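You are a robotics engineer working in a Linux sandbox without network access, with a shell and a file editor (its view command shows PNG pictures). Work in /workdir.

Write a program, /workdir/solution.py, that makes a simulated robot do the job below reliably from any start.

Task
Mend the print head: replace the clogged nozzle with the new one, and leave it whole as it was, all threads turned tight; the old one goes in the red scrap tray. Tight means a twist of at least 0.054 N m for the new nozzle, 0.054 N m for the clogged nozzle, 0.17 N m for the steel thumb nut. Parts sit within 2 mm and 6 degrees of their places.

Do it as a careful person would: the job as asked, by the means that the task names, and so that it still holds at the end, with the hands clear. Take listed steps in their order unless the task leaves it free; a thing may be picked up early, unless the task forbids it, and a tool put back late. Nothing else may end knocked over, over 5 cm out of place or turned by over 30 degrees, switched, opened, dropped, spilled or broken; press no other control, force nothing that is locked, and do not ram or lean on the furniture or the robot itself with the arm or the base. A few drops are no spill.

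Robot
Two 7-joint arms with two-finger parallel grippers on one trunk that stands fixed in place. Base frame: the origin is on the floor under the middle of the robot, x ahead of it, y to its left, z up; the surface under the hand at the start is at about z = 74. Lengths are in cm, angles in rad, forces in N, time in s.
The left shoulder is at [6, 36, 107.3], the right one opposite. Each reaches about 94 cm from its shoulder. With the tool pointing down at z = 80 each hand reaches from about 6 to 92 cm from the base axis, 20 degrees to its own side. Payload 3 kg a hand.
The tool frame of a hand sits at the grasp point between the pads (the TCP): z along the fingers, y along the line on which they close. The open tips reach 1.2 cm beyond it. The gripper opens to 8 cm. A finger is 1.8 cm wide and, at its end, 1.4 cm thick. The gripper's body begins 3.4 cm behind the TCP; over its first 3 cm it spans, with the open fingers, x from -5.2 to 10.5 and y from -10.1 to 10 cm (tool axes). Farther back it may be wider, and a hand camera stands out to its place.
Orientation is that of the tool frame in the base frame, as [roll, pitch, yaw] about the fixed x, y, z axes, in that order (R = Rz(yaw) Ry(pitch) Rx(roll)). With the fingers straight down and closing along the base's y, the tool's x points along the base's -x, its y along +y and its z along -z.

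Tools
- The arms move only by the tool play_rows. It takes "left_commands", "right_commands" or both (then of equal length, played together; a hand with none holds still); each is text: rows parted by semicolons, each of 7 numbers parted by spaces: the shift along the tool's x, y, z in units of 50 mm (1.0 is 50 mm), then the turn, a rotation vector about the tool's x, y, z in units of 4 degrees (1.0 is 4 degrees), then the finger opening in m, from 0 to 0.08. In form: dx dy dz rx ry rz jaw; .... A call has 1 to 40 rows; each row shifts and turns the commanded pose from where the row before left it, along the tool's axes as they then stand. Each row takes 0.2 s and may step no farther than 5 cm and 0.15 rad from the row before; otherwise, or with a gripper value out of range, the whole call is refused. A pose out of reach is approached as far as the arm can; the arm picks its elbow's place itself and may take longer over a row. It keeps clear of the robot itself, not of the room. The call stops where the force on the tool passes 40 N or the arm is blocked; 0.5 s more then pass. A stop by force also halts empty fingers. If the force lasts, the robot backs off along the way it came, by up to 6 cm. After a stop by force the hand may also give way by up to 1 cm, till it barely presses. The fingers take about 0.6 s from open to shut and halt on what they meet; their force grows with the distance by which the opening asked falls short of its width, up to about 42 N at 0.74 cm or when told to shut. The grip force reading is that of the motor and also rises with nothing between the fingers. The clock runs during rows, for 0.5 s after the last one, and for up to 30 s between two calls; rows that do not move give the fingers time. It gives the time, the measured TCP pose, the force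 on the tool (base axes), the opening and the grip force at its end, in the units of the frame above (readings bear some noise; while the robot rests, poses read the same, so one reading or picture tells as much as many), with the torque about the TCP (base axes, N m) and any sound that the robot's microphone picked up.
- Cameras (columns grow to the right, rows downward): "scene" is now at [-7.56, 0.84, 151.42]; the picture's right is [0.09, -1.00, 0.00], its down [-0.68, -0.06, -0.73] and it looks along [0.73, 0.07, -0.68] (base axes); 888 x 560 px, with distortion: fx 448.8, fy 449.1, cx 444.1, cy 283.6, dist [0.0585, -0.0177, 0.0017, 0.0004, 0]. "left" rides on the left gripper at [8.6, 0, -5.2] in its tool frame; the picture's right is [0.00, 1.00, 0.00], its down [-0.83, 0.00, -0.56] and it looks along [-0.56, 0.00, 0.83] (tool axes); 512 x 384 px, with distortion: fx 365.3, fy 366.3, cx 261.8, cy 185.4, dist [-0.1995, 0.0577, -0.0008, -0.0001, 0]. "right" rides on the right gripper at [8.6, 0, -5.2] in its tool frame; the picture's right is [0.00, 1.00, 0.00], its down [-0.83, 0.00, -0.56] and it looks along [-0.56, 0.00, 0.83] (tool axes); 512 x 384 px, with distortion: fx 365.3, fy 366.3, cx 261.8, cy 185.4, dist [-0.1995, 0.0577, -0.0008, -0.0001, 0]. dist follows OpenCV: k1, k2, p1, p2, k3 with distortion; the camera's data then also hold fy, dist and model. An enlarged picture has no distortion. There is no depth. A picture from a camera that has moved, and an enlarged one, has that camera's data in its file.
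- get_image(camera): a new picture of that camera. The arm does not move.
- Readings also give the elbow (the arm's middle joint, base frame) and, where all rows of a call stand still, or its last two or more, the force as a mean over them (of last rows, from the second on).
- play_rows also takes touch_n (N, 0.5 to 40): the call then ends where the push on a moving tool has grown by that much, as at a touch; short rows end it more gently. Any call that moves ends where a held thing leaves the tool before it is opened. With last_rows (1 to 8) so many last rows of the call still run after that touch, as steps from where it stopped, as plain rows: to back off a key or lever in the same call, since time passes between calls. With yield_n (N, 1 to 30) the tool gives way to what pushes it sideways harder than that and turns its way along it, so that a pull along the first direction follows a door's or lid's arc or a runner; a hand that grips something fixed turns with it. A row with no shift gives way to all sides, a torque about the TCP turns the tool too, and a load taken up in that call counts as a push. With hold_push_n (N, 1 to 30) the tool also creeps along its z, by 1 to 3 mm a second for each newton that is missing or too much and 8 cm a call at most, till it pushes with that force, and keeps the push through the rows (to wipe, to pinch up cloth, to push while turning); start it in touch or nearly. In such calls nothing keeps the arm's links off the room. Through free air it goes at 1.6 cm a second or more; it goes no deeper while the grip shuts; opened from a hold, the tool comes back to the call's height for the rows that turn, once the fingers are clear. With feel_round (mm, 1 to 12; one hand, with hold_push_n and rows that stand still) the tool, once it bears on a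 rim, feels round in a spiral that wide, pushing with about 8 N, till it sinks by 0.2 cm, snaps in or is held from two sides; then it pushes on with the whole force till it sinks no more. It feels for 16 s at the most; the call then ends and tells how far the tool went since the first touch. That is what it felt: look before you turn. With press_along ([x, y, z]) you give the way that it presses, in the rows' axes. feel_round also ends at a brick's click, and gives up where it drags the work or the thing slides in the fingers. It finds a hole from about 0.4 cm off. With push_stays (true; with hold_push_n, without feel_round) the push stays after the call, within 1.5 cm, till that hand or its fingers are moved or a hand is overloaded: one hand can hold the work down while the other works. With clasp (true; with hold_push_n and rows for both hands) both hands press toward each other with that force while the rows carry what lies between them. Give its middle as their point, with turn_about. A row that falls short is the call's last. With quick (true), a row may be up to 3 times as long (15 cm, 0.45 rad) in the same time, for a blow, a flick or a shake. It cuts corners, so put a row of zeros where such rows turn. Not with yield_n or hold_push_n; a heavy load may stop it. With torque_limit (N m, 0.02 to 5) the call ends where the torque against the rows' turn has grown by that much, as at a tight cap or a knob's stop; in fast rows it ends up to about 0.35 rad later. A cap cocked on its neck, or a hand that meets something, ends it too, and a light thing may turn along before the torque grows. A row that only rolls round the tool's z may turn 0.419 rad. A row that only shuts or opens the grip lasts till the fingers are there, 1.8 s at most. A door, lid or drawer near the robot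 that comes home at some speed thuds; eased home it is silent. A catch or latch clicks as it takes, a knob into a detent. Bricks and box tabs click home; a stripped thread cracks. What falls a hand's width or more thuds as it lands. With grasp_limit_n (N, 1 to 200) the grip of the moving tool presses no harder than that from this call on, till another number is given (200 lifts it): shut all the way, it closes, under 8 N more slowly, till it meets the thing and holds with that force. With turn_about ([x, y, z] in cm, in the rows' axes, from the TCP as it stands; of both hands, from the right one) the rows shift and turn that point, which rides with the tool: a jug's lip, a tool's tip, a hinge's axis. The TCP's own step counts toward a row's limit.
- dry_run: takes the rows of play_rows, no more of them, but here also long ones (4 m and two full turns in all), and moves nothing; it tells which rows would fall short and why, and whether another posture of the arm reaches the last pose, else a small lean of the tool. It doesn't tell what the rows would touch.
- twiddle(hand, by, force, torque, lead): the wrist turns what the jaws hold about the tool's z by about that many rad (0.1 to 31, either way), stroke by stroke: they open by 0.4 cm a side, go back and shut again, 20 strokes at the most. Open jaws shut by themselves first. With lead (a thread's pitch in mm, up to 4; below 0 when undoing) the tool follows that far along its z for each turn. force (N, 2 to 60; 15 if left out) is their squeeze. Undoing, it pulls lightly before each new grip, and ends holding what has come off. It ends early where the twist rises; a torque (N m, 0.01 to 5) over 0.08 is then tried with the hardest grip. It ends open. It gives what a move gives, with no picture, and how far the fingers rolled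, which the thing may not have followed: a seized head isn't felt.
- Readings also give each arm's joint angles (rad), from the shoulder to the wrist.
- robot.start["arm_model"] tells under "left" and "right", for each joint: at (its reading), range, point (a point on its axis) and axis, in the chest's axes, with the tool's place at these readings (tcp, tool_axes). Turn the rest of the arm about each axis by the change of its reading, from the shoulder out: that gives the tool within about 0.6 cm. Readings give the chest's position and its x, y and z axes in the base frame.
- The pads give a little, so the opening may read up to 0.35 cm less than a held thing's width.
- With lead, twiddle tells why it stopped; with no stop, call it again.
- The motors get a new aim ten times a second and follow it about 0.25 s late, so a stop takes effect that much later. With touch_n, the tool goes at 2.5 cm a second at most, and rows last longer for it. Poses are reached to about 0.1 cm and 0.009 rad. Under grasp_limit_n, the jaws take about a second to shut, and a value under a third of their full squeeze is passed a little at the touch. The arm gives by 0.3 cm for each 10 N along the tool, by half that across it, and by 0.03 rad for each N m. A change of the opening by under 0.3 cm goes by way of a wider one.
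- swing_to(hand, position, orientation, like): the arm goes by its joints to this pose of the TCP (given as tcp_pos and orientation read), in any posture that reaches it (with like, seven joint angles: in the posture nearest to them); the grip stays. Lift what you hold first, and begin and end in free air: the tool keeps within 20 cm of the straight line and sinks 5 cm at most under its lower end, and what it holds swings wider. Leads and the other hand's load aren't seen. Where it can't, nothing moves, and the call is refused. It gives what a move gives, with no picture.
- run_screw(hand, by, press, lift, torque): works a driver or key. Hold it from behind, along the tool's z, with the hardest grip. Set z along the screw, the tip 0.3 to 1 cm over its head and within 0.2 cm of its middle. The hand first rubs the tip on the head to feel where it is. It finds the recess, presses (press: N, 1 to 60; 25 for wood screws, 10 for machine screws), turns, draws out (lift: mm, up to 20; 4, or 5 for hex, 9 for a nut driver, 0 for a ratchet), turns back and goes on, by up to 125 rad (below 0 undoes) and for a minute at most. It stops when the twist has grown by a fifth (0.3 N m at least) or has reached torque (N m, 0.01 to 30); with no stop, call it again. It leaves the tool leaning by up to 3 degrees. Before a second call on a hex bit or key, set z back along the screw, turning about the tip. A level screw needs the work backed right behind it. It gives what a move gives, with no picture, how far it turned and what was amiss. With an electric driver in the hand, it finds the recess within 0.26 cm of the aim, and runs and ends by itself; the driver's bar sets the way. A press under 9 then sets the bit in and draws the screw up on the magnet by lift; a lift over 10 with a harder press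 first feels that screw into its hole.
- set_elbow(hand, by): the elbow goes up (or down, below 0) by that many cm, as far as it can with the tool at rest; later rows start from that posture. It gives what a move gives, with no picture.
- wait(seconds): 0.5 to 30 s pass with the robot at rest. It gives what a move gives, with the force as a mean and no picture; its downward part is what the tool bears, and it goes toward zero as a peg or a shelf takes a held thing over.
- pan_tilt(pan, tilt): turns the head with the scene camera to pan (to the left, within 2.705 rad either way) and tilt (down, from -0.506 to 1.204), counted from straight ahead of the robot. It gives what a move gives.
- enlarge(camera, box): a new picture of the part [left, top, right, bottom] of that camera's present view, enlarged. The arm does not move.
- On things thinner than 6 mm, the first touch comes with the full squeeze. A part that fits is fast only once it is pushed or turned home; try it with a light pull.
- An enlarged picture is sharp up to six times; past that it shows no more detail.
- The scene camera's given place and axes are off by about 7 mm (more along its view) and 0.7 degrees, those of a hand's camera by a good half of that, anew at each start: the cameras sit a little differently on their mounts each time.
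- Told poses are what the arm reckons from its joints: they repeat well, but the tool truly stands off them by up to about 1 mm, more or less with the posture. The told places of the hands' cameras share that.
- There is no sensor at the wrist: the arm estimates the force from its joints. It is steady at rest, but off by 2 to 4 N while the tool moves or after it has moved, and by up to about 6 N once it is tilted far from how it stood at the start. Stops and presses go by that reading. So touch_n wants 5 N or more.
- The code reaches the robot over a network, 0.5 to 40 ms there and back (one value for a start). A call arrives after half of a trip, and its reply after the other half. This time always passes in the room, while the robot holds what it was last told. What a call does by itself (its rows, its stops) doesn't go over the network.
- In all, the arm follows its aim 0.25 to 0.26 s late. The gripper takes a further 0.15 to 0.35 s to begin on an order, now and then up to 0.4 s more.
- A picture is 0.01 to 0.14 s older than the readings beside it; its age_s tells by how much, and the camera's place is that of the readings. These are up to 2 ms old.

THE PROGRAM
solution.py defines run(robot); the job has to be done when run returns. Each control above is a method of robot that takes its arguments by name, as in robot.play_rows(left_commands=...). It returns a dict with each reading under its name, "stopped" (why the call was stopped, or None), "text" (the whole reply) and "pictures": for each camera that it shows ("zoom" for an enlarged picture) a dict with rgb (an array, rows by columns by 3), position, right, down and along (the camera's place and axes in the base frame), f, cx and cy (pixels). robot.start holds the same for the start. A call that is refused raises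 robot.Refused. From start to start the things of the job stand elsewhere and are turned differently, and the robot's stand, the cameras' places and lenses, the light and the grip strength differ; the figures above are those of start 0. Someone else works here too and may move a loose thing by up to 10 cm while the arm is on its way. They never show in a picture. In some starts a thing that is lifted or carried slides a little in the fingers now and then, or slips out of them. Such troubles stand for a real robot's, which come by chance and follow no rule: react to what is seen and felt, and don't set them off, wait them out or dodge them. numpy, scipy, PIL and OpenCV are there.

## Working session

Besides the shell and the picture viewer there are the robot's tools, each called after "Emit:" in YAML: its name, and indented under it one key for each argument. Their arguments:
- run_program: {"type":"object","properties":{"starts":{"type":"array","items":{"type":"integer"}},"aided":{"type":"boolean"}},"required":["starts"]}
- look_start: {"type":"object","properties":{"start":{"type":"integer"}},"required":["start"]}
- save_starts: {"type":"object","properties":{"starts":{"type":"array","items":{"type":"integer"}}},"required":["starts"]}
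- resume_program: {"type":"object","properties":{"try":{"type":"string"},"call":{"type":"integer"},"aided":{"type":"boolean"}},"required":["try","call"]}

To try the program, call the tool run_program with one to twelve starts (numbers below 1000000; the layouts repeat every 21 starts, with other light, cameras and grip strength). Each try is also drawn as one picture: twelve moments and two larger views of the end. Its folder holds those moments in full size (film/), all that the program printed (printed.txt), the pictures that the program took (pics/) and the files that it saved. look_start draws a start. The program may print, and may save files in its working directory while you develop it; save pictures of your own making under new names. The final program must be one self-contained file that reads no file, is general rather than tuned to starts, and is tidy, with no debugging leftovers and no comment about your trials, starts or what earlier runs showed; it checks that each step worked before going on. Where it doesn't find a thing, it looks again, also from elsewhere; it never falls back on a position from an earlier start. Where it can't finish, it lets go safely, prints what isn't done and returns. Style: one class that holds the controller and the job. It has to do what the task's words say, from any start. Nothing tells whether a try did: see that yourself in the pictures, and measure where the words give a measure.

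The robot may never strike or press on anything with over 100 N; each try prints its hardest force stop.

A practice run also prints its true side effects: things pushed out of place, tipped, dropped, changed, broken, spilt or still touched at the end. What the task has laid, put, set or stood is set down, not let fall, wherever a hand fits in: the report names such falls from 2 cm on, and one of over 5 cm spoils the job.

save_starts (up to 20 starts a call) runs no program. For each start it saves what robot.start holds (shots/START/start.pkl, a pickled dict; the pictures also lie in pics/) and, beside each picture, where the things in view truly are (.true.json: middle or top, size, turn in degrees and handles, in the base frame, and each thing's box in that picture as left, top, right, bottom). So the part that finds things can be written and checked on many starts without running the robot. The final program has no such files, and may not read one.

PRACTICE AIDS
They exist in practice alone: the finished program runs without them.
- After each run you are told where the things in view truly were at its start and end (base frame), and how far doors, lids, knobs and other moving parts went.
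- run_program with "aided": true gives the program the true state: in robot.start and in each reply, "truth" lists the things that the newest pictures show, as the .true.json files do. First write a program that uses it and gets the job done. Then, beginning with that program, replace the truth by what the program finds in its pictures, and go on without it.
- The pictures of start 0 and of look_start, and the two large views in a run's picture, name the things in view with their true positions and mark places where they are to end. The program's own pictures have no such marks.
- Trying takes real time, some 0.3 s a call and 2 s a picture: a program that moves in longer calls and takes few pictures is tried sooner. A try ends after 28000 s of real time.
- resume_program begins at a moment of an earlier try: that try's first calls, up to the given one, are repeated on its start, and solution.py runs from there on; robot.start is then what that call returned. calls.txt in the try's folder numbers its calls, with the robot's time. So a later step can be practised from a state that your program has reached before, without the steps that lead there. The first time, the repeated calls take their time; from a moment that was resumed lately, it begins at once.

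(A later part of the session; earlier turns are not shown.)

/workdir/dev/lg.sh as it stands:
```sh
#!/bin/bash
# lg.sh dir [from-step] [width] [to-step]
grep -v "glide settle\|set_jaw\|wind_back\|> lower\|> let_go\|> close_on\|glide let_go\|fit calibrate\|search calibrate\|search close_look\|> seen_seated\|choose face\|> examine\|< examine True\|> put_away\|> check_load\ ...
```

Emit:
run_program:
  starts: [35,23,32,31,41,26,38,34,37,39]
  aided: true

```text
start 35: the program ran to its end; ended at 795 s after 406 calls; force stops 0; side effects: none; picture: runs/029_start35/film.png
truly, at the start (base frame, cm): cooling duct middle [76.4, 5.2, 81.2], turned -90.0 degrees; new nozzle middle [92.4, -13.4, 76.0], turned -5.0 degrees; silicone heater cover middle [76.0, 6.0, 80.7], turned -90.0 degrees; steel thumb nut middle [76.0, 1.0, 81.5], turned -90.0 degrees; clogged nozzle middle [76.0, 6.0, 80.4], turned -90.0 degrees; red scrap tray top [77.0, 21.5, 74.4], turned -90.0 degrees; printed plant pot middle [65.0, -24.0, 76.4], turned -90.0 degrees; printed impeller middle [65.0, -33.0, 75.3], turned -70.0 degrees; shipping label middle [84.2, -29.3, 81.5], turned -45.0 degrees; label feeder middle [86.1, -27.4, 77.7], turned -45.0 degrees; red scrap tray middle [77.0, 21.5, 75.2], turned -90.0 degrees; small shipping carton left bottom flap middle [64.5, -48.0, 74.8], turned to 0.0 degrees (shut 90.0, open 0.0); small shipping carton left wall middle [73.0, -48.0, 74.8], turned to 2.0 degrees (shut 90.0, open 0.0); small shipping carton front bottom flap middle [64.1, -51.5, 74.2], turned to 0.0 degrees (shut 90.0, open 0.0); small shipping carton middle [73.0, -51.5, 74.2], turned -90.0 degrees; small shipping carton left top flap middle [81.5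, -48.0, 74.8], turned to 0.0 degrees (shut 90.0, open 0.0)
truly, at the end (base frame, cm): cooling duct middle [76.5, 5.3, 81.2], turned -90.0 degrees; new nozzle middle [76.0, 6.0, 80.4], turned 0.0 degrees; silicone heater cover middle [76.0, 6.0, 80.7], turned -89.0 degrees; steel thumb nut middle [76.0, 1.0, 81.5], turned -46.0 degrees; clogged nozzle middle [76.7, 22.6, 75.2], turned -29.0 degrees; red scrap tray top [77.0, 21.5, 74.4], turned -90.0 degrees; small shipping carton left bottom flap middle [64.5, -48.0, 74.8], turned to 0.0 degrees (shut 90.0, open 0.0)
truly, parts that move: small shipping carton left bottom flap turns from 90 (shut) to 0 (open) degrees: 0 at the start, 0 to 0 on the way, 0 at the end; small shipping carton left wall turns from 90 (shut) to 0 (open) degrees: 2 at the start, 2 to 2 on the way, 2 at the end; small shipping carton front bottom flap turns from 90 (shut) to 0 (open) degrees: 0 at the start, 0 to 0 on the way, 0 at the end; small shipping carton left top flap turns from 90 (shut) to 0 (open) degrees: 0 at the start, 0 to 0 on the way, 0 at the end; small shipping carton front top flap turns from 90 (shut) to 0 (open) degrees: 0 at the start, 0 to 0 on the way, 0 at the end
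{'finds': 3, 'misses': 2, 'parks': 3, 'setins': 4}
done #406 t795 real 880

start 23: the program ran to its end; ended at 667 s after 351 calls; force stops 0; side effects: none; picture: runs/029_start23/film.png
truly, at the start (base frame, cm): cooling duct middle [76.4, -9.8, 81.2], turned -90.0 degrees; new nozzle middle [92.1, -30.4, 76.0], turned -131.0 degrees; silicone heater cover middle [76.0, -9.0, 80.7], turned -90.0 degrees; steel thumb nut middle [76.0, -14.0, 81.5], turned -90.0 degrees; clogged nozzle middle [76.0, -9.0, 80.4], turned -90.0 degrees; red scrap tray top [77.0, 6.5, 74.4], turned -90.0 degrees; printed plant pot middle [65.0, -39.0, 76.4], turned -90.0 degrees; red scrap tray middle [77.0, 6.5, 75.2], turned -90.0 degrees; printed impeller middle [65.0, -48.0, 75.3], turned -70.0 degrees; shipping label middle [84.2, -44.3, 81.5], turned -45.0 degrees
truly, at the end (base frame, cm): cooling duct middle [76.5, -9.7, 81.2], turned -90.0 degrees; new nozzle middle [76.0, -9.0, 80.4], turned -130.0 degrees; silicone heater cover middle [76.0, -9.0, 80.7], turned -82.0 degrees; steel thumb nut middle [76.0, -14.0, 81.5], turned -118.0 degrees; clogged nozzle middle [76.1, 7.6, 75.1], turned 95.0 degrees; red scrap tray top [77.0, 6.5, 74.4], turned -90.0 degrees; printed plant pot middle [65.0, -39.0, 76.4], turned -90.0 degrees
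truly, parts that move: small shipping carton left top flap turns from 90 (shut) to 0 (open) degrees: 0 at the start, 0 to 0 on the way, 0 at the end; small shipping carton left wall turns from 90 (shut) to 0 (open) degrees: 2 at the start, 2 to 2 on the way, 2 at the end; small shipping carton front top flap turns from 90 (shut) to 0 (open) degrees: 0 at the start, 0 to 0 on the way, 0 at the end; small shipping carton left bottom flap turns from 90 (shut) to 0 (open) degrees: 0 at the start, 0 to 0 on the way, 0 at the end
{'finds': 1, 'parks': 3, 'setins': 4}
done #351 t667 real 743

start 32: the program ran to its end; ended at 351 s after 160 calls; force stops 0; side effects: head duct on the floor; picture: runs/029_start32/film.png
truly, at the start (base frame, cm): cooling duct middle [76.4, 5.2, 81.2], turned -90.0 degrees; new nozzle middle [75.8, -14.4, 76.0], turned -143.0 degrees; silicone heater cover middle [76.0, 6.0, 80.7], turned -90.0 degrees; steel thumb nut middle [76.0, 1.0, 81.5], turned -90.0 degrees; clogged nozzle middle [76.0, 6.0, 80.4], turned -90.0 degrees; red scrap tray top [77.0, 21.5, 74.4], turned -90.0 degrees; printed plant pot middle [65.0, -24.0, 76.4], turned -90.0 degrees; red scrap tray middle [77.0, 21.5, 75.2], turned -90.0 degrees; printed impeller middle [65.0, -33.0, 75.3], turned -70.0 degrees; shipping label middle [84.2, -29.3, 81.5], turned -45.0 degrees; label feeder middle [86.1, -27.4, 77.7], turned -45.0 degrees; small shipping carton left bottom flap middle [64.5, -48.0, 74.8], turned to 0.0 degrees (shut 90.0, open 0.0)
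truly, at the end (base frame, cm): cooling duct middle [43.8, 10.7, 1.0], turned 161.0 degrees; new nozzle middle [75.8, -14.4, 76.0], turned -143.0 degrees; silicone heater cover middle [76.0, 6.0, 80.7], turned -90.0 degrees; steel thumb nut middle [68.0, -5.1, 74.9], turned -11.0 degrees; clogged nozzle middle [76.0, 6.0, 80.4], turned -90.0 degrees; red scrap tray top [77.0, 21.5, 74.4], turned -90.0 degrees; small shipping carton left bottom flap middle [64.5, -48.0, 74.8], turned to 0.0 degrees (shut 90.0, open 0.0)
truly, parts that move: small shipping carton left bottom flap turns from 90 (shut) to 0 (open) degrees: 0 at the start, 0 to 0 on the way, 0 at the end; small shipping carton left wall turns from 90 (shut) to 0 (open) degrees: 2 at the start, 2 to 2 on the way, 2 at the end; small shipping carton left top flap turns from 90 (shut) to 0 (open) degrees: 0 at the start, 0 to 0 on the way, 0 at the end; small shipping carton front top flap turns from 90 (shut) to 0 (open) degrees: 0 at the start, 0 to 0 on the way, 0 at the end; small shipping carton front bottom flap turns from 90 (shut) to 0 (open) degrees: 0 at the start, 0 to 0 on the way, 0 at the end
FAILED take off the cooling duct #157 RuntimeError('the cooling duct was not found')
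{'drops': 1, 'finds': 1, 'parks': 2}

start 31: the program crashed; ended at 254 s after 129 calls; force stops 0; side effects: head duct is still touched; picture: runs/029_start31/film.png
truly, at the start (base frame, cm): cooling duct middle [76.4, 5.2, 81.2], turned -90.0 degrees; new nozzle middle [80.7, 3.0, 76.6], turned -95.0 degrees; silicone heater cover middle [76.0, 6.0, 80.7], turned -90.0 degrees; steel thumb nut middle [76.0, 1.0, 81.5], turned -90.0 degrees; clogged nozzle middle [76.0, 6.0, 80.4], turned -90.0 degrees; red scrap tray top [77.0, 21.5, 74.4], turned -90.0 degrees; printed plant pot middle [65.0, -24.0, 76.4], turned -90.0 degrees; printed impeller middle [65.0, -33.0, 75.3], turned -70.0 degrees; shipping label middle [84.2, -29.3, 81.5], turned -45.0 degrees; red scrap tray middle [77.0, 21.5, 75.2], turned -90.0 degrees
truly, at the end (base frame, cm): cooling duct middle [76.8, 5.2, 85.8], turned -90.0 degrees; new nozzle middle [80.7, 3.0, 76.6], turned -95.0 degrees; silicone heater cover middle [76.0, 6.0, 80.7], turned -90.0 degrees; steel thumb nut middle [70.9, -6.6, 74.9], turned -60.0 degrees; clogged nozzle middle [76.0, 6.0, 80.4], turned -90.0 degrees; red scrap tray top [77.0, 21.5, 74.4], turned -90.0 degrees; red scrap tray middle [77.0, 21.5, 75.2], turned -90.0 degrees; leaflet middle [99.5, 5.4, 87.3], turned -102.0 degrees; printed plant pot middle [65.0, -24.0, 76.4], turned -90.0 degrees; label feeder middle [86.1, -27.4, 77.7], turned -45.0 degrees; shipping label middle [84.2, -29.3, 81.5], turned -45.0 degrees; printed impeller middle [65.0, -33.0, 75.3], turned -70.0 degrees; small shipping carton left bottom flap middle [64.5, -48.0, 74.8], turned to 0.0 degrees (shut 90.0, open 0.0)
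truly, parts that move: small shipping carton left bottom flap turns from 90 (shut) to 0 (open) degrees: 0 at the start, 0 to 0 on the way, 0 at the end; small shipping carton left wall turns from 90 (shut) to 0 (open) degrees: 2 at the start, 2 to 2 on the way, 2 at the end; small shipping carton left top flap turns from 90 (shut) to 0 (open) degrees: 0 at the start, 0 to 0 on the way, 0 at the end
FAILED take off the cooling duct #129 RuntimeError('there is no room to put the cooling duct down')
{'drops': 1, 'finds': 2, 'parks': 2}
Traceback (most recent call last):
  File "solution.py", line 1743, in run
    try: step()
         ~~~~^^
  File "solution.py", line 1553, in take_off
    if (self.held or self.pick_up(part, True)) and (self.scrap() if part is OLD else self.park()):
                                                                                     ~~~~~~~~~^^
  File "solution.py", line 1697, in f
    r = getattr(Repair, name)(s, *a, **k)
  File "solution.py", line 1359, in park
    raise RuntimeError('there is no room to put the %s down' % part.name)
RuntimeError: there is no room to put the cooling duct down

During handling of the above exception, another exception occurred:

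Traceback (most recent call last):
  File "solution.py", line 1745, in run
    L(_tb.format_exc()); print('FAILED', name, '#%d' % px.n, repr(e)[:150]); _events(); job.give_up(); return
                                                                                        ~~~~~~~~~~~^^
  File "solution.py", line 1596, in give_up
    self.park()
    ~~~~~~~~~^^
  File "solution.py", line 1697, in f
    r = getattr(Repair, name)(s, *a, **k)
  File "solution.py", line 1359, in park
    raise RuntimeError('there is no room to put the %s down' % part.name)
RuntimeError: there is no room to put the cooling duct down

start 41: the program ran to its end; ended at 660 s after 334 calls; force stops 0; side effects: none; picture: runs/029_start41/film.png
truly, at the start (base frame, cm): cooling duct middle [81.4, 10.2, 81.2], turned -90.0 degrees; new nozzle middle [77.3, 12.3, 76.6], turned -53.0 degrees; silicone heater cover middle [81.0, 11.0, 80.7], turned -90.0 degrees; steel thumb nut middle [81.0, 6.0, 81.5], turned -90.0 degrees; clogged nozzle middle [81.0, 11.0, 80.4], turned -90.0 degrees; red scrap tray top [82.0, 26.5, 74.4], turned -90.0 degrees; printed plant pot middle [70.0, -19.0, 76.4], turned -90.0 degrees; printed impeller middle [70.0, -28.0, 75.3], turned -70.0 degrees; shipping label middle [89.2, -24.3, 81.5], turned -45.0 degrees; small shipping carton left bottom flap middle [69.5, -43.0, 74.8], turned to 0.0 degrees (shut 90.0, open 0.0); label feeder middle [91.1, -22.4, 77.7], turned -45.0 degrees; small shipping carton left wall middle [78.0, -43.0, 74.8], turned to 2.0 degrees (shut 90.0, open 0.0); small shipping carton front bottom flap middle [69.1, -46.5, 74.2], turned to 0.0 degrees (shut 90.0, open 0.0); small shipping carton middle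 [78.0, -46.5, 74.2], turned -90.0 degrees; small shipping carton left top flap middle [86.5, -43.0, 74.8], turned to 0.0 degrees (shut 90.0, open 0.0)
truly, at the end (base frame, cm): cooling duct middle [81.5, 10.3, 81.2], turned -90.0 degrees; new nozzle middle [81.0, 11.0, 80.4], turned -52.0 degrees; silicone heater cover middle [81.0, 11.0, 80.7], turned -93.0 degrees; steel thumb nut middle [81.0, 6.0, 81.5], turned -35.0 degrees; clogged nozzle middle [81.7, 25.5, 75.2], turned 171.0 degrees; red scrap tray top [82.0, 26.5, 74.4], turned -90.0 degrees
truly, parts that move: small shipping carton left bottom flap turns from 90 (shut) to 0 (open) degrees: 0 at the start, 0 to 0 on the way, 0 at the end; small shipping carton left wall turns from 90 (shut) to 0 (open) degrees: 2 at the start, 2 to 2 on the way, 2 at the end; small shipping carton front bottom flap turns from 90 (shut) to 0 (open) degrees: 0 at the start, 0 to 0 on the way, 0 at the end; small shipping carton left top flap turns from 90 (shut) to 0 (open) degrees: 0 at the start, 0 to 0 on the way, 0 at the end
{'parks': 3, 'setins': 4}
done #334 t660 real 743

start 26: the program ran to its end; ended at 634 s after 331 calls; force stops 0; side effects: none; picture: runs/029_start26/film.png
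truly, at the start (base frame, cm): cooling duct middle [60.9, -16.5, 81.2], turned -45.0 degrees; new nozzle middle [86.5, -19.0, 76.0], turned -90.0 degrees; silicone heater cover middle [60.1, -16.3, 80.7], turned -45.0 degrees; steel thumb nut middle [63.6, -19.8, 81.5], turned -45.0 degrees; clogged nozzle middle [60.1, -16.3, 80.4], turned -45.0 degrees; red scrap tray top [72.6, -10.6, 74.4], turned -67.0 degrees; leaflet middle [84.2, 4.2, 87.3], turned -44.0 degrees; red scrap tray middle [72.6, -10.6, 75.2], turned -67.0 degrees
truly, at the end (base frame, cm): cooling duct middle [61.0, -16.6, 81.2], turned -45.0 degrees; new nozzle middle [60.1, -16.3, 80.4], turned -95.0 degrees; silicone heater cover middle [60.1, -16.3, 80.7], turned 20.0 degrees; steel thumb nut middle [63.6, -19.8, 81.5], turned 1.0 degrees; clogged nozzle middle [71.7, -10.6, 75.2], turned 111.0 degrees; red scrap tray top [72.6, -10.5, 74.4], turned -67.0 degrees
truly, parts that move: small shipping carton left top flap turns from 90 (shut) to 0 (open) degrees: 0 at the start, 0 to 0 on the way, 0 at the end; small shipping carton left wall turns from 90 (shut) to 0 (open) degrees: 2 at the start, 2 to 2 on the way, 2 at the end; small shipping carton front top flap turns from 90 (shut) to 0 (open) degrees: 0 at the start, 0 to 0 on the way, 0 at the end
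{'parks': 3, 'setins': 4, 'presses': 1}
done #331 t634 real 687

start 38: the program ran to its end; ended at 741 s after 381 calls; force stops 0; side effects: none; picture: runs/029_start38/film.png
truly, at the start (base frame, cm): cooling duct middle [76.4, 10.2, 81.2], turned -90.0 degrees; new nozzle middle [85.9, 28.2, 76.0], turned 59.0 degrees; silicone heater cover middle [76.0, 11.0, 80.7], turned -90.0 degrees; steel thumb nut middle [76.0, 6.0, 81.5], turned -90.0 degrees; clogged nozzle middle [76.0, 11.0, 80.4], turned -90.0 degrees; red scrap tray top [77.0, 26.5, 74.4], turned -90.0 degrees; printed plant pot middle [65.0, -19.0, 76.4], turned -90.0 degrees; shipping label middle [84.2, -24.3, 81.5], turned -45.0 degrees; printed impeller middle [65.0, -28.0, 75.3], turned -70.0 degrees; label feeder middle [86.1, -22.4, 77.7], turned -45.0 degrees; red scrap tray middle [77.0, 26.5, 75.2], turned -90.0 degrees
truly, at the end (base frame, cm): cooling duct middle [76.4, 10.3, 81.2], turned -90.0 degrees; new nozzle middle [76.0, 11.0, 80.4], turned 64.0 degrees; silicone heater cover middle [76.0, 11.0, 80.7], turned -90.0 degrees; steel thumb nut middle [76.0, 6.0, 81.5], turned 64.0 degrees; clogged nozzle middle [77.2, 26.9, 75.1], turned 148.0 degrees; red scrap tray top [77.0, 26.5, 74.4], turned -90.0 degrees; small shipping carton left bottom flap middle [64.5, -43.0, 74.8], turned to 0.0 degrees (shut 90.0, open 0.0); small shipping carton front bottom flap middle [64.1, -46.5, 74.2], turned to 0.0 degrees (shut 90.0, open 0.0)
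truly, parts that move: small shipping carton left bottom flap turns from 90 (shut) to 0 (open) degrees: 0 at the start, 0 to 0 on the way, 0 at the end; small shipping carton front bottom flap turns from 90 (shut) to 0 (open) degrees: 0 at the start, 0 to 0 on the way, 0 at the end; small shipping carton left wall turns from 90 (shut) to 0 (open) degrees: 2 at the start, 2 to 2 on the way, 2 at the end; small shipping carton left top flap turns from 90 (shut) to 0 (open) degrees: 0 at the start, 0 to 0 on the way, 0 at the end
{'drops': 1, 'finds': 2, 'parks': 3, 'setins': 5, 'presses': 1}
done #381 t740 real 825

start 34: the program ran to its end; ended at 651 s after 341 calls; force stops 0; side effects: none; picture: runs/029_start34/film.png
truly, at the start (base frame, cm): cooling duct middle [76.4, 0.2, 81.2], turned -90.0 degrees; new nozzle middle [65.1, -19.9, 76.0], turned -38.0 degrees; silicone heater cover middle [76.0, 1.0, 80.7], turned -90.0 degrees; steel thumb nut middle [76.0, -4.0, 81.5], turned -90.0 degrees; clogged nozzle middle [76.0, 1.0, 80.4], turned -90.0 degrees; red scrap tray top [77.0, 16.5, 74.4], turned -90.0 degrees; printed plant pot middle [65.0, -29.0, 76.4], turned -90.0 degrees; shipping label middle [84.2, -34.3, 81.5], turned -45.0 degrees; printed impeller middle [65.0, -38.0, 75.3], turned -70.0 degrees; label feeder middle [86.1, -32.4, 77.7], turned -45.0 degrees; red scrap tray middle [77.0, 16.5, 75.2], turned -90.0 degrees
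truly, at the end (base frame, cm): cooling duct middle [76.5, 0.2, 81.2], turned -90.0 degrees; new nozzle middle [76.0, 1.0, 80.4], turned -38.0 degrees; silicone heater cover middle [76.0, 1.0, 80.7], turned -90.0 degrees; steel thumb nut middle [76.0, -4.0, 81.5], turned -30.0 degrees; clogged nozzle middle [77.3, 16.0, 75.2], turned 130.0 degrees; red scrap tray top [77.0, 16.5, 74.4], turned -90.0 degrees; printed impeller middle [65.0, -38.0, 75.3], turned -70.0 degrees; printed plant pot middle [65.0, -29.0, 76.4], turned -90.0 degrees
truly, parts that move: small shipping carton left bottom flap turns from 90 (shut) to 0 (open) degrees: 0 at the start, 0 to 0 on the way, 0 at the end; small shipping carton left wall turns from 90 (shut) to 0 (open) degrees: 2 at the start, 2 to 2 on the way, 2 at the end; small shipping carton front bottom flap turns from 90 (shut) to 0 (open) degrees: 0 at the start, 0 to 0 on the way, 0 at the end; small shipping carton left top flap turns from 90 (shut) to 0 (open) degrees: 0 at the start, 0 to 0 on the way, 0 at the end; small shipping carton front top flap turns from 90 (shut) to 0 (open) degrees: 0 at the start, 0 to 0 on the way, 0 at the end
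{'parks': 3, 'setins': 4, 'presses': 1}
done #341 t651 real 734

start 37: the program ran to its end; ended at 652 s after 340 calls; force stops 0; side effects: none; picture: runs/029_start37/film.png
truly, at the start (base frame, cm): cooling duct middle [68.0, -9.4, 81.2], turned -45.0 degrees; new nozzle middle [78.2, -3.0, 76.0], turned -101.0 degrees; silicone heater cover middle [67.2, -9.2, 80.7], turned -45.0 degrees; steel thumb nut middle [70.7, -12.7, 81.5], turned -45.0 degrees; clogged nozzle middle [67.2, -9.2, 80.4], turned -45.0 degrees; red scrap tray top [56.9, 2.5, 74.4], turned -45.0 degrees; red scrap tray middle [56.9, 2.5, 75.2], turned -45.0 degrees; leaflet middle [86.9, 10.2, 87.3], turned -38.0 degrees; printed plant pot middle [80.6, -38.2, 76.4], turned -45.0 degrees
truly, at the end (base frame, cm): cooling duct middle [68.1, -9.4, 81.2], turned -45.0 degrees; new nozzle middle [67.2, -9.2, 80.4], turned -91.0 degrees; silicone heater cover middle [67.2, -9.2, 80.7], turned -52.0 degrees; steel thumb nut middle [70.7, -12.7, 81.5], turned 92.0 degrees; clogged nozzle middle [56.2, 2.5, 75.2], turned 120.0 degrees; red scrap tray top [56.9, 2.5, 74.4], turned -45.0 degrees
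truly, parts that move: small shipping carton left wall turns from 90 (shut) to 0 (open) degrees: 2 at the start, 2 to 2 on the way, 2 at the end; small shipping carton left bottom flap turns from 90 (shut) to 0 (open) degrees: 0 at the start, 0 to 0 on the way, 0 at the end; small shipping carton left top flap turns from 90 (shut) to 0 (open) degrees: 0 at the start, 0 to 0 on the way, 0 at the end
{'parks': 3, 'setins': 4}
done #340 t652 real 692

start 39: the program ran to its end; ended at 632 s after 338 calls; force stops 0; side effects: none; picture: runs/029_start39/film.png
truly, at the start (base frame, cm): cooling duct middle [76.4, 10.2, 81.2], turned -90.0 degrees; new nozzle middle [68.7, 19.8, 76.0], turned -70.0 degrees; silicone heater cover middle [76.0, 11.0, 80.7], turned -90.0 degrees; steel thumb nut middle [76.0, 6.0, 81.5], turned -90.0 degrees; clogged nozzle middle [76.0, 11.0, 80.4], turned -90.0 degrees; red scrap tray top [77.0, 26.5, 74.4], turned -90.0 degrees; red scrap tray middle [77.0, 26.5, 75.2], turned -90.0 degrees; printed plant pot middle [65.0, -19.0, 76.4], turned -90.0 degrees; printed impeller middle [65.0, -28.0, 75.3], turned -70.0 degrees
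truly, at the end (base frame, cm): cooling duct middle [76.4, 10.3, 81.2], turned -90.0 degrees; new nozzle middle [76.0, 11.0, 80.4], turned -74.0 degrees; silicone heater cover middle [76.0, 11.0, 80.7], turned -86.0 degrees; steel thumb nut middle [76.0, 6.0, 81.5], turned -50.0 degrees; clogged nozzle middle [77.9, 26.6, 75.1], turned 149.0 degrees; red scrap tray top [77.0, 26.5, 74.4], turned -90.0 degrees; small shipping carton left bottom flap middle [64.5, -43.0, 74.8], turned to 0.0 degrees (shut 90.0, open 0.0)
truly, parts that move: small shipping carton left bottom flap turns from 90 (shut) to 0 (open) degrees: 0 at the start, 0 to 0 on the way, 0 at the end; small shipping carton front bottom flap turns from 90 (shut) to 0 (open) degrees: 0 at the start, 0 to 0 on the way, 0 at the end; small shipping carton left wall turns from 90 (shut) to 0 (open) degrees: 2 at the start, 2 to 2 on the way, 2 at the end; small shipping carton left top flap turns from 90 (shut) to 0 (open) degrees: 0 at the start, 0 to 0 on the way, 0 at the end
{'parks': 3, 'setins': 4}
done #338 t632 real 716
```

```bash
cd /workdir && dev/lg.sh 029_start32 2 230 && echo ------- && dev/lg.sh 029_start31 2 230
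```

```text
== 2 take off the DUCT #111 t253 real 369
 > pull_off #111 t253 DUCT
 choose pull_off 2 left [76.3 5.8 82.1] yaw -90 pitch 0 roll 0 cost 2.0 room [1.5 7. 3. ] spare 4.1
 > park #119 t266
 choose park 10224 left [63.4 15.8 75.9] yaw -90 pitch 0 roll -0 cost 7.3 room [2.8 0.8 3. ] spare 18.8
 #120 t269 travel lower_load [68.74, 11.8, 82.3] F [-0.5, -1.2, -0.8] w 3.0 T 0.2 SLIP {'heard': 'thud'}
 DROPPED #121 {'DUCT': array([68.71, 11.81, 81.6])}
 < park False
 > find #122 t272 DUCT
 scan DUCT v139 1 ['0.3 [95.7 -6.6 74.9] yaw -100 tilt 180.0'] TRUE ([43.8, 10.7, 1.0], 161.0, 180)
 scan DUCT v140 1 ['0.3 [95.8 -6.8 74.9] yaw -100 tilt 180.0'] TRUE ([43.8, 10.7, 1.0], 161.0, 180)
 stance DUCT [144, 146] 0.1 [93.5 -7.4 79.2] yaw -152 tilt 180.0 TRUE ([43.8, 10.7, 1.0], 161.0, 180)
 < examine False
Traceback (most recent call last):
 File "solution.py", line 1743, in run
 try: step()
 ~~~~^^
 File "solution.py", line 1550, in take_off
 self.find(part)
 ~~~~~~~~~^^^^^^
 File "solution.py", line 1697, in f
 r = getattr(Repair, name)(s, *a, **k)
 File "solution.py", line 1164, in find
 raise RuntimeError('the %s was not found' % thing.name)
RuntimeError: the DUCT was not found

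-------
== 2 take off the DUCT #105 t214 real 330
 > pull_off #105 t214 DUCT
 choose pull_off 2 left [76.4 5.8 82.1] yaw -90 pitch 0 roll 0 cost 2.0 room [1.5 7. 3. ] spare 3.9
 < lower -0.10
 #112 t225 glide pull_off [76.55, 5.82, 85.3] F [1.5, 0.2, 0.7] w 2.1 T 0.0 SLIP 
 DROPPED #113 {'DUCT': array([76.53, 5.84, 84.6])}
 > find #113 t227 DUCT
 stance DUCT [116, 118] 0.8 [76.7 5.1 81.7] yaw -92 tilt 18.8 TRUE ([76.7, 5.3, 81.7], -90.0, 19)
 < put_away False
 choose plan_grasp 516 left [76.8 5.9 82.6] yaw -92 pitch 0 roll 0 cost 0.6 room [1.1 7.4 3. ] spare 3.6
 choose plan_grasp 90 left [76.8 5.9 82.6] yaw -92 pitch -5 roll 0 cost 0.0 room [1.1 7.3 3. ] spare 4.3
 fit look DUCT v121 0.8 [76.6 5.0 81.7] yaw -92 tilt 18.8 TRUE ([76.7, 5.3, 81.7], -90.0, 19)
 search verify DUCT 0.77
 choose plan_grasp 90 left [76.7 5.9 82.6] yaw -92 pitch -5 roll 0 cost 0.0 room [1.1 7.3 3. ] spare 4.3
 fit look DUCT v124 0.8 [76.6 5.0 81.7] yaw -92 tilt 18.8 TRUE ([76.7, 5.3, 81.7], -90.0, 19)
 search verify DUCT 0.79
 > park #129 t254
 choose park 9504 None
Traceback (most recent call last):
 File "solution.py", line 1743, in run
 try: step()
 ~~~~^^
 File "solution.py", line 1553, in take_off
 if (self.held or self.pick_up(part, True)) and (self.scrap() if part is OLD else self.park()):
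 ~~~~~~~~~^^
 File "solution.py", line 1697, in f
 r = getattr(Repair, name)(s, *a, **k)
 File "solution.py", line 1359, in park
 raise RuntimeError('there is no room to put the %s down' % part.name)
RuntimeError: there is no room to put the DUCT down

 > park #129 t254
 choose park 9504 None
```

```bash
cd /workdir && cat runs/029_start32/printed.txt | tail -5; ls runs/029_start32 | head -80 | tr '\n' ' '; grep -n "" runs/029_start32/calls.txt | sed -n 100,125p | cut -c1-260
```

```text
FAILED take off the cooling duct #157 RuntimeError('the cooling duct was not found')
{'drops': 1, 'finds': 1, 'parks': 2}
calls.txt film film.png fit_114_print.pkl fit_11_print.pkl fit_13_print.pkl fit_15_print.pkl fit_17_print.pkl fit_19_print.pkl fit_21_print.pkl fit_23_print.pkl fit_33_print.pkl fit_35_print.pkl fit_37_print.pkl fit_39_print.pkl fit_41_print.pkl fit_43_print.pkl fit_45_print.pkl fit_47_print.pkl fit_4_print.pkl fit_56_print.pkl fit_9_print.pkl log.txt pics printed.txt solution.py stance_146.pkl stance_51.pkl state_0.pkl state_1.pkl state_2.pkl view_11.pkl view_114.pkl view_125.pkl view_127.pkl view_129.pkl view_13.pkl view_130.pkl view_131.pkl view_132.pkl view_134.pkl view_136.pkl view_137.pkl view_139.pkl view_140.pkl view_144.pkl view_146.pkl view_149.pkl view_15.pkl view_151.pkl view_153.pkl view_155.pkl view_157.pkl view_17.pkl view_19.pkl view_21.pkl view_23.pkl view_3.pkl view_33.pkl view_35.pkl view_37.pkl view_39.pkl view_4.pkl view_41.pkl view_43.pkl view_45.pkl view_47.pkl view_49.pkl view_5.pkl view_51.pkl view_56.pkl view_6.pkl view_9.pkl 100:100 230.1 s play_rows
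101:101 232.6 s play_rows
102:102 234.9 s play_rows
103:103 237.1 s play_rows
104:104 239.4 s play_rows
105:105 240.6 s play_rows
106:106 241.7 s play_rows
107:107 243.6 s play_rows
108:108 247.9 s play_rows
109:109 250.3 s play_rows
110:110 251.6 s play_rows
111:111 253.2 s play_rows
112:112 254.6 s play_rows
113:113 257.3 s play_rows
114:114 257.3 s enlarge
115:115 259.8 s play_rows
116:116 260.5 s play_rows
117:117 261.2 s play_rows
118:118 263.2 s play_rows
119:119 266.3 s play_rows
120:120 269.1 s play_rows
121:121 271.1 s wait
122:122 272.2 s play_rows
123:123 273.6 s play_rows
124:124 276.3 s play_rows
125:125 276.4 s enlarge
```

View /workdir/runs/029_start32/film.png

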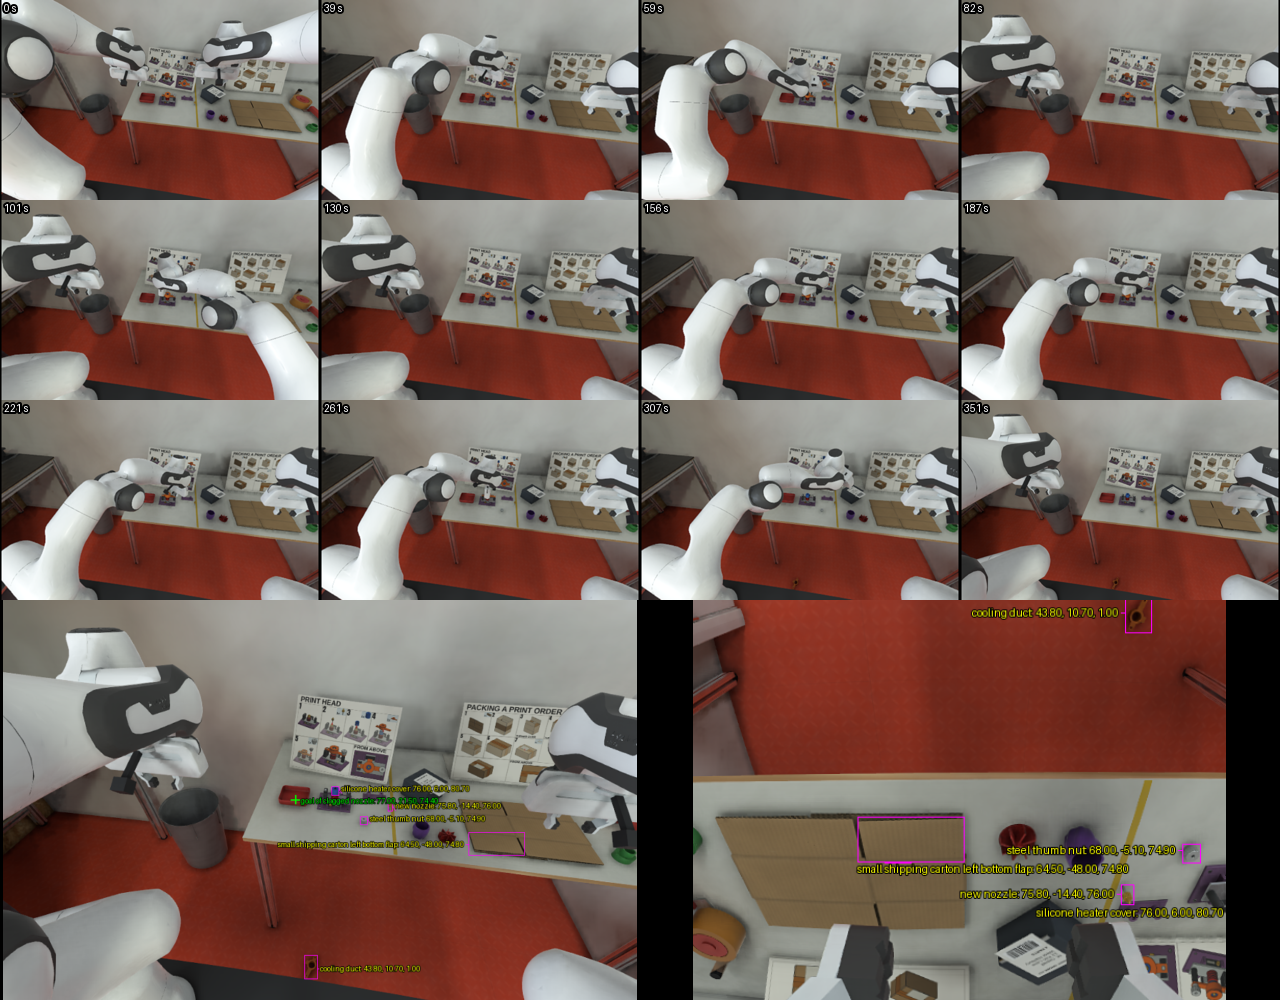

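```bash
cd /workdir && sed -n '/^== 2/,$p' runs/029_start32/log.txt | head -50 | cut -c1-260; cat lab/t9.py
```

```text
== 2 take off the cooling duct #111 t253 real 369
  > pull_off #111 t253 cooling duct
    choose pull_off 2 left [76.31  5.88 82.15] yaw -90 pitch 0 roll 0 cost 2.03 room [1.5 7.  3. ] spare 4.1 0.0s
      fit check_head print head v114 0.78 moved [0.03 0.01 0.  ] [75.89  5.89 78.16] yaw -90 tilt 0.0 TRUE None
  > lower #114 t257
  < lower -0.05000000000001137
  > close_on #117 t261 cooling duct
  < close_on True
  > park #119 t266
    choose park 10224 left [63.41 15.85 75.96] yaw -90 pitch 0 roll -0 cost 7.38 room [2.8  0.81 3.  ] spare 18.8 0.0s
    carry cooling duct 11 top 86
   #120 t269 travel lower_load [68.74, 11.8, 82.31] F [-0.5, -1.2, -0.8] w 3.03 T 0.21 SLIP {'heard': 'thud'}
  DROPPED #121 {'cooling duct': array([68.71, 11.81, 81.67])}
  < park False
  > find #122 t272 cooling duct
    choose face 120 left [66.76 12.66 91.07] yaw -21 pitch 10 roll 0 cost 0.00 room [ 3.   15.78  3.  ] spare 11.6 0.0s
      scan cooling duct v125 0 [] TRUE ([43.8, 10.7, 1.0], 161.0, 180)
    choose face 120 left [70.83 12.06 91.07] yaw -171 pitch 10 roll 0 cost 0.00 room [ 3.   15.78  3.  ] spare 14.6 0.0s
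      scan cooling duct v127 0 [] TRUE ([43.8, 10.7, 1.0], 161.0, 180)
      scan cooling duct v129 12 ['0.11 [54.37 20.61 74.95] yaw -90 tilt 0.0', '0.10 [54.35 17.65 74.95] yaw -90 tilt 0.0', '0.10 [54.18 13.67 74.95] yaw -90 tilt 0.0'] TRUE ([43.8, 10.7, 1.0], 161.0, 180)
      scan cooling duct v130 6 ['0.12 [54.11  8.79 74.95] yaw -90 tilt 0.0', '0.11 [54.35 20.3  74.95] yaw -90 tilt 0.0', '0.11 [54.18 13.21 74.95] yaw -90 tilt 0.0'] TRUE ([43.8, 10.7, 1.0], 161.0, 180)
      scan cooling duct v131 7 ['0.11 [54.35 20.6  74.95] yaw -90 tilt 0.0', '0.11 [54.18 13.18 74.95] yaw -90 tilt 0.0', '0.11 [54.18 13.19 74.95] yaw -90 tilt 0.0'] TRUE ([43.8, 10.7, 1.0], 161.0, 180)
      scan cooling duct v132 5 ['0.10 [53.72 -5.31 74.95] yaw -90 tilt 0.0', '0.10 [ 53.59 -14.65  74.95] yaw -90 tilt 0.0', '0.10 [ 52.82 -16.18  74.95] yaw 90 tilt 0.0'] TRUE ([43.8, 10.7, 1.0], 161.0, 180)
    choose face 160 left [ 62.56 -18.57  92.07] yaw -163 pitch 25 roll 0 cost 0.00 room [ 3.   16.63  3.  ] spare 5.8 0.0s
      scan cooling duct v134 0 [] TRUE ([43.8, 10.7, 1.0], 161.0, 180)
    choose face 160 left [ 77.75 -13.98  92.07] yaw -215 pitch 25 roll 0 cost 1.00 room [ 3.   16.63  3.  ] spare 1.2 0.0s
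      scan cooling duct v136 1 ['0.19 [97.04 -5.06 74.95] yaw -90 tilt 0.0'] TRUE ([43.8, 10.7, 1.0], 161.0, 180)
      scan cooling duct v137 1 ['0.20 [96.99 -5.17 74.95] yaw -90 tilt 0.0'] TRUE ([43.8, 10.7, 1.0], 161.0, 180)
    choose face 160 left [82.51 -2.3  92.07] yaw -176 pitch 25 roll 0 cost 0.10 room [ 3.   16.63  3.  ] spare 2.0 0.0s
      scan cooling duct v139 1 ['0.38 [95.75 -6.67 74.95] yaw -100 tilt 180.0'] TRUE ([43.8, 10.7, 1.0], 161.0, 180)
      scan cooling duct v140 1 ['0.37 [95.87 -6.89 74.95] yaw -100 tilt 180.0'] TRUE ([43.8, 10.7, 1.0], 161.0, 180)
  > examine #140 t309 cooling duct
    choose face 280 right [ 87.9  -10.95  83.8 ] yaw 38 pitch -19 roll 7 cost 1.37 room [3.   8.02 2.25] spare 1.3 0.0s
    choose face 120 right [ 87.46 -12.45  84.58] yaw 118 pitch 3 roll 20 cost 1.60 room [3.   8.31 1.96] spare 2.2 0.0s
      stance cooling duct [144, 146] 0.12 [93.57 -7.48 79.23] yaw -152 tilt 180.0 axis [ 0. -0. -1.] TRUE ([43.8, 10.7, 1.0], 161.0, 180)
  < examine False
    choose face 160 right [62.74 -1.49 92.3 ] yaw 150 pitch 25 roll 0 cost 0.00 room [ 3.   16.87  3.  ] spare 17.9 0.0s
      scan cooling duct v149 0 [] TRUE ([43.8, 10.7, 1.0], 161.0, 180)
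    choose face 160 right [62.67 14.29 92.3 ] yaw 161 pitch 25 roll 0 cost 0.00 room [ 3.   16.87  3.  ] spare 8.6 0.0s
      scan cooling duct v151 0 [] TRUE ([43.8, 10.7, 1.0], 161.0, 180)
    choose face 160 right [77.57 10.54 92.3 ] yaw 183 pitch 25 roll 0 cost 0.70 room [ 3.   16.87  3.  ] spare 2.2 0.0s
      scan cooling duct v153 0 [] TRUE ([43.8, 10.7, 1.0], 161.0, 180)
    choose face 160 right [73.29 21.85 90.82] yaw 190 pitch 42 roll 10 cost 1.70 room [ 3.   14.78  3.  ] spare 2.9 0.0s
      scan cooling duct v155 0 [] TRUE ([43.8, 10.7, 1.0], 161.0, 180)
    choose face 160 right [62.72 29.45 92.3 ] yaw 199 pitch 25 roll 0 cost 0.26 room [ 3.   16.87  3.  ] spare 1.0 0.0s
      scan cooling duct v157 0 [] TRUE ([43.8, 10.7, 1.0], 161.0, 180)
Traceback (most recent call last):
  File "solution.py", line 1743, in run
    try: step()
         ~~~~^^
exec(open('/workdir/lab/lib.py').read())
ims=[]
for a in sys.argv[1:]:
    run,n=a.split(':'); run=glob.glob('runs/0*'+run.replace('/','_start'))[-1]
    v=V(f'{run}/view_{n}.pkl'); ims.append(cv2.resize(np.ascontiguousarray(v.rgb[...,::-1]),(480,int(480*v.rgb.shape[0]/v.rgb.shape[1])),interpolation=cv2.INTER_AREA))
sheet(ims,3)
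```

```bash
cd /workdir && for d in runs/0{1,2}*; do if [ -f $d/log.txt ] && grep -q DROPPED $d/log.txt && ! grep -q INJECT $d/log.txt; then echo "== $d"; grep -B4 -A14 DROPPED $d/log.txt | grep "carry\|SLIP\|DROPPED\|stance\|choose park\|choose set_in\|choose scrap" | cut -c1-220; fi; done
```

```text
== runs/023_start7
  DROPPED #87 {'thumb nut': array([76.05,  5.94, 84.99])}
      stance thumb nut [90, 92] 0.90 [76.11  5.97 82.07] yaw -90 tilt 0.0 axis [0. 0. 1.] TRUE ([76.0, 6.0, 82.0], -20.0, 0)
    choose park 8640 left [64.07  8.9  75.9 ] yaw -50 pitch 0 roll 0 cost 4.45 room [0.96 0.68 3.  ] spare 15.6 0.1s
   #104 t230 travel lower_load [64.16, 8.89, 86.39] F [0.6, -0.6, -0.7] w 0.0 T -0.2 SLIP {'heard': 'thud'}
  DROPPED #105 {'thumb nut': array([64.16,  8.96, 85.86])}
      stance thumb nut [112, 114] 0.80 [60.16 12.67 74.97] yaw 90 tilt 180.0 axis [ 0.  0. -1.] TRUE ([60.1, 12.7, 74.9], 82.0, 180)
   #330 t735 glide pick_up [64.75, 11.48, 78.89] F [0.4, -1.3, -0.2] w 0.0 T -0.17 SLIP 
  DROPPED #331 {'thumb nut': array([64.74, 11.47, 78.13])}
== runs/025_start36
   #109 t223 glide pull_off [67.35, -8.85, 85.88] F [-0.1, 0.9, -0.7] w 3.05 T -0.22 SLIP 
  DROPPED #110 {'cooling duct': array([67.36, -8.86, 85.27])}
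      stance cooling duct [113, 115] 0.76 [67.62 -8.86 82.76] yaw -48 tilt 13.0 axis [-0.13  0.19  0.97] TRUE ([67.6, -8.9, 82.7], -48.0, 12)
== runs/029_start31
   #112 t225 glide pull_off [76.55, 5.82, 85.31] F [1.5, 0.2, 0.7] w 2.18 T 0.03 SLIP 
  DROPPED #113 {'cooling duct': array([76.53,  5.84, 84.69])}
      stance cooling duct [116, 118] 0.87 [76.7   5.11 81.73] yaw -92 tilt 18.8 axis [0.32 0.06 0.95] TRUE ([76.7, 5.3, 81.7], -90.0, 19)
== runs/029_start32
    choose park 10224 left [63.41 15.85 75.96] yaw -90 pitch 0 roll -0 cost 7.38 room [2.8  0.81 3.  ] spare 18.8 0.0s
    carry cooling duct 11 top 86
   #120 t269 travel lower_load [68.74, 11.8, 82.31] F [-0.5, -1.2, -0.8] w 3.03 T 0.21 SLIP {'heard': 'thud'}
  DROPPED #121 {'cooling duct': array([68.71, 11.81, 81.67])}
== runs/029_start38
    choose park 14400 left [70.91 -1.49 75.99] yaw -70 pitch 0 roll 0 cost 4.74 room [1.3  0.78 1.35] spare 4.9 0.1s
    carry thumb nut 8 top 85
   #98 t227 travel lower_load [70.96, -1.56, 77.57] F [-2.4, -1.2, -0.2] w 0.0 T -0.03 SLIP 
  DROPPED #99 {'thumb nut': array([70.92, -1.43, 76.97])}
      stance thumb nut [106, 108] 0.87 [72.4   0.77 74.92] yaw -90 tilt 0.0 axis [ 0. -0.  1.] TRUE ([72.5, 0.7, 74.9], 131.0, 0)
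```

```bash
cd /workdir && for d in runs/025* runs/029*; do echo "$d: $(grep 'choose park' $d/log.txt | sed 's/.*\[\([^]]*\)\] yaw.*cost \([0-9.]*\).*/\1 (\2)/' | tr -s ' ' | tr '\n' '|') head $(grep 'head \[' $d/log.txt | grep fix | tail -1 | sed 's/.*head//')"; done
```

```text
runs/025_start23:  72.5 -21.4 75.94 (4.78)|61.99 -7.81 76.04 (7.57)|65.03 2.54 76.07 (5.62)| head  [75.95 -8.98 74.06] -0.15
runs/025_start26: 50.55 -7.49 75.95 (4.27)|60.13 2.17 76.09 (5.70)| 46.33 -13.72 76.01 (4.60)| head  [ 60.14 -16.23  74.05] 45.02
runs/025_start28: 67.86 -0.11 75.88 (4.69)|61.86 10.44 76. (7.56)|66.37 19.42 76.03 (5.20)| head  [75.84 10.89 74.  ] -0.15
runs/025_start29: 54.45 -9.91 75.99 (4.82)| 74.61 -21.56 76.03 (7.07)| 59.81 -17.41 75.98 (4.99)| head  [67.18 -9.26 74.03] 44.94
runs/025_start31: 67.91 -5.07 75.91 (4.76)|61.96 5.43 76.03 (7.68)|66.46 14.45 76.01 (5.30)| head  [75.99  5.88 73.99] -0.11
runs/025_start33: 56.58 -1.43 75.96 (4.38)|61.81 8.04 75.97 (6.28)| 72.43 -21.68 76.04 (4.82)| 72.57 -21.81 75.97 (4.82)| head  [67.11 -9.27 74.02] 45.01
runs/025_start35:  head  [76.02  6.11 74.01] -0.35
runs/025_start36: 53.38 -8.81 75.9 (4.76)| 75.58 -22.66 76.01 (6.45)| 58.62 -16.24 76.06 (4.97)| head  [67.18 -9.2  74.03] 44.95
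runs/025_start40: 60.47 -1.82 75.98 (4.88)| 80.54 -15.66 76.18 (7.07)|55.13 3.53 76.07 (5.73)| head  [74.23 -2.24 74.07] 44.77
runs/025_start41: 73.03 0.02 75.98 (4.86)|66.95 10.52 76.12 (7.81)|71.38 21.04 76.08 (5.49)|69.86 29.94 77.57 (6.82)| head  [80.96 11.07 74.09] 0.23
runs/029_start23:  72.52 -21.46 75.92 (4.82)|62.01 -8.03 76.05 (7.57)|66.48 1.08 76.1 (5.61)| head  [75.99 -8.97 74.06] 0.07
runs/029_start26: 50.59 -7.36 75.96 (4.27)|60.18 2.18 76.04 (5.72)| 46.37 -13.68 76.05 (4.54)| head  [ 60.12 -16.23  74.05] 44.93
runs/029_start31: 70.98 -6.57 75.87 (4.76)| choose park 9504 None 12.5s| choose park 9504 None 14.1s| head  [75.98  5.89 73.99] -0.04
runs/029_start32: 67.87 -5.12 75.9 (4.70)|63.41 15.85 75.96 (7.38)| head  [75.85  5.87 73.95] -0.10
runs/029_start34:  67.95 -10.02 75.95 (4.70)|61.94 0.49 76.01 (7.28)|66.5 10.93 76.03 (5.08)| head  [75.95  0.91 74.03] -0.10
runs/029_start35: 68.06 -4.96 75.83 (4.70)|62.05 5.53 76.01 (7.41)|66.51 14.58 75.98 (5.21)| head  [76.01  6.12 74.02] -0.00
runs/029_start37:  73.54 -20.54 75.97 (4.79)| 51.26 -11.06 76.05 (7.27)|72.4 1.7 76.02 (4.99)| head  [67.14 -9.26 74.04] 45.03
runs/029_start38: 70.91 -1.49 75.99 (4.74)|61.91 10.72 76.02 (7.69)|66.44 19.71 75.99 (5.33)| head  [75.9  11.08 74.01] -0.33
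runs/029_start39: 67.9 -0.07 75.96 (4.68)|62.11 10.39 76.1 (7.55)|74.07 -4.72 76.05 (5.35)| head  [76.03 10.88 74.06] -0.04
runs/029_start41: 73.02 0.07 75.97 (4.86)|66.98 10.59 76.07 (7.81)|71.43 19.58 76.1 (5.60)| head  [80.97 11.06 74.07] 0.07
```

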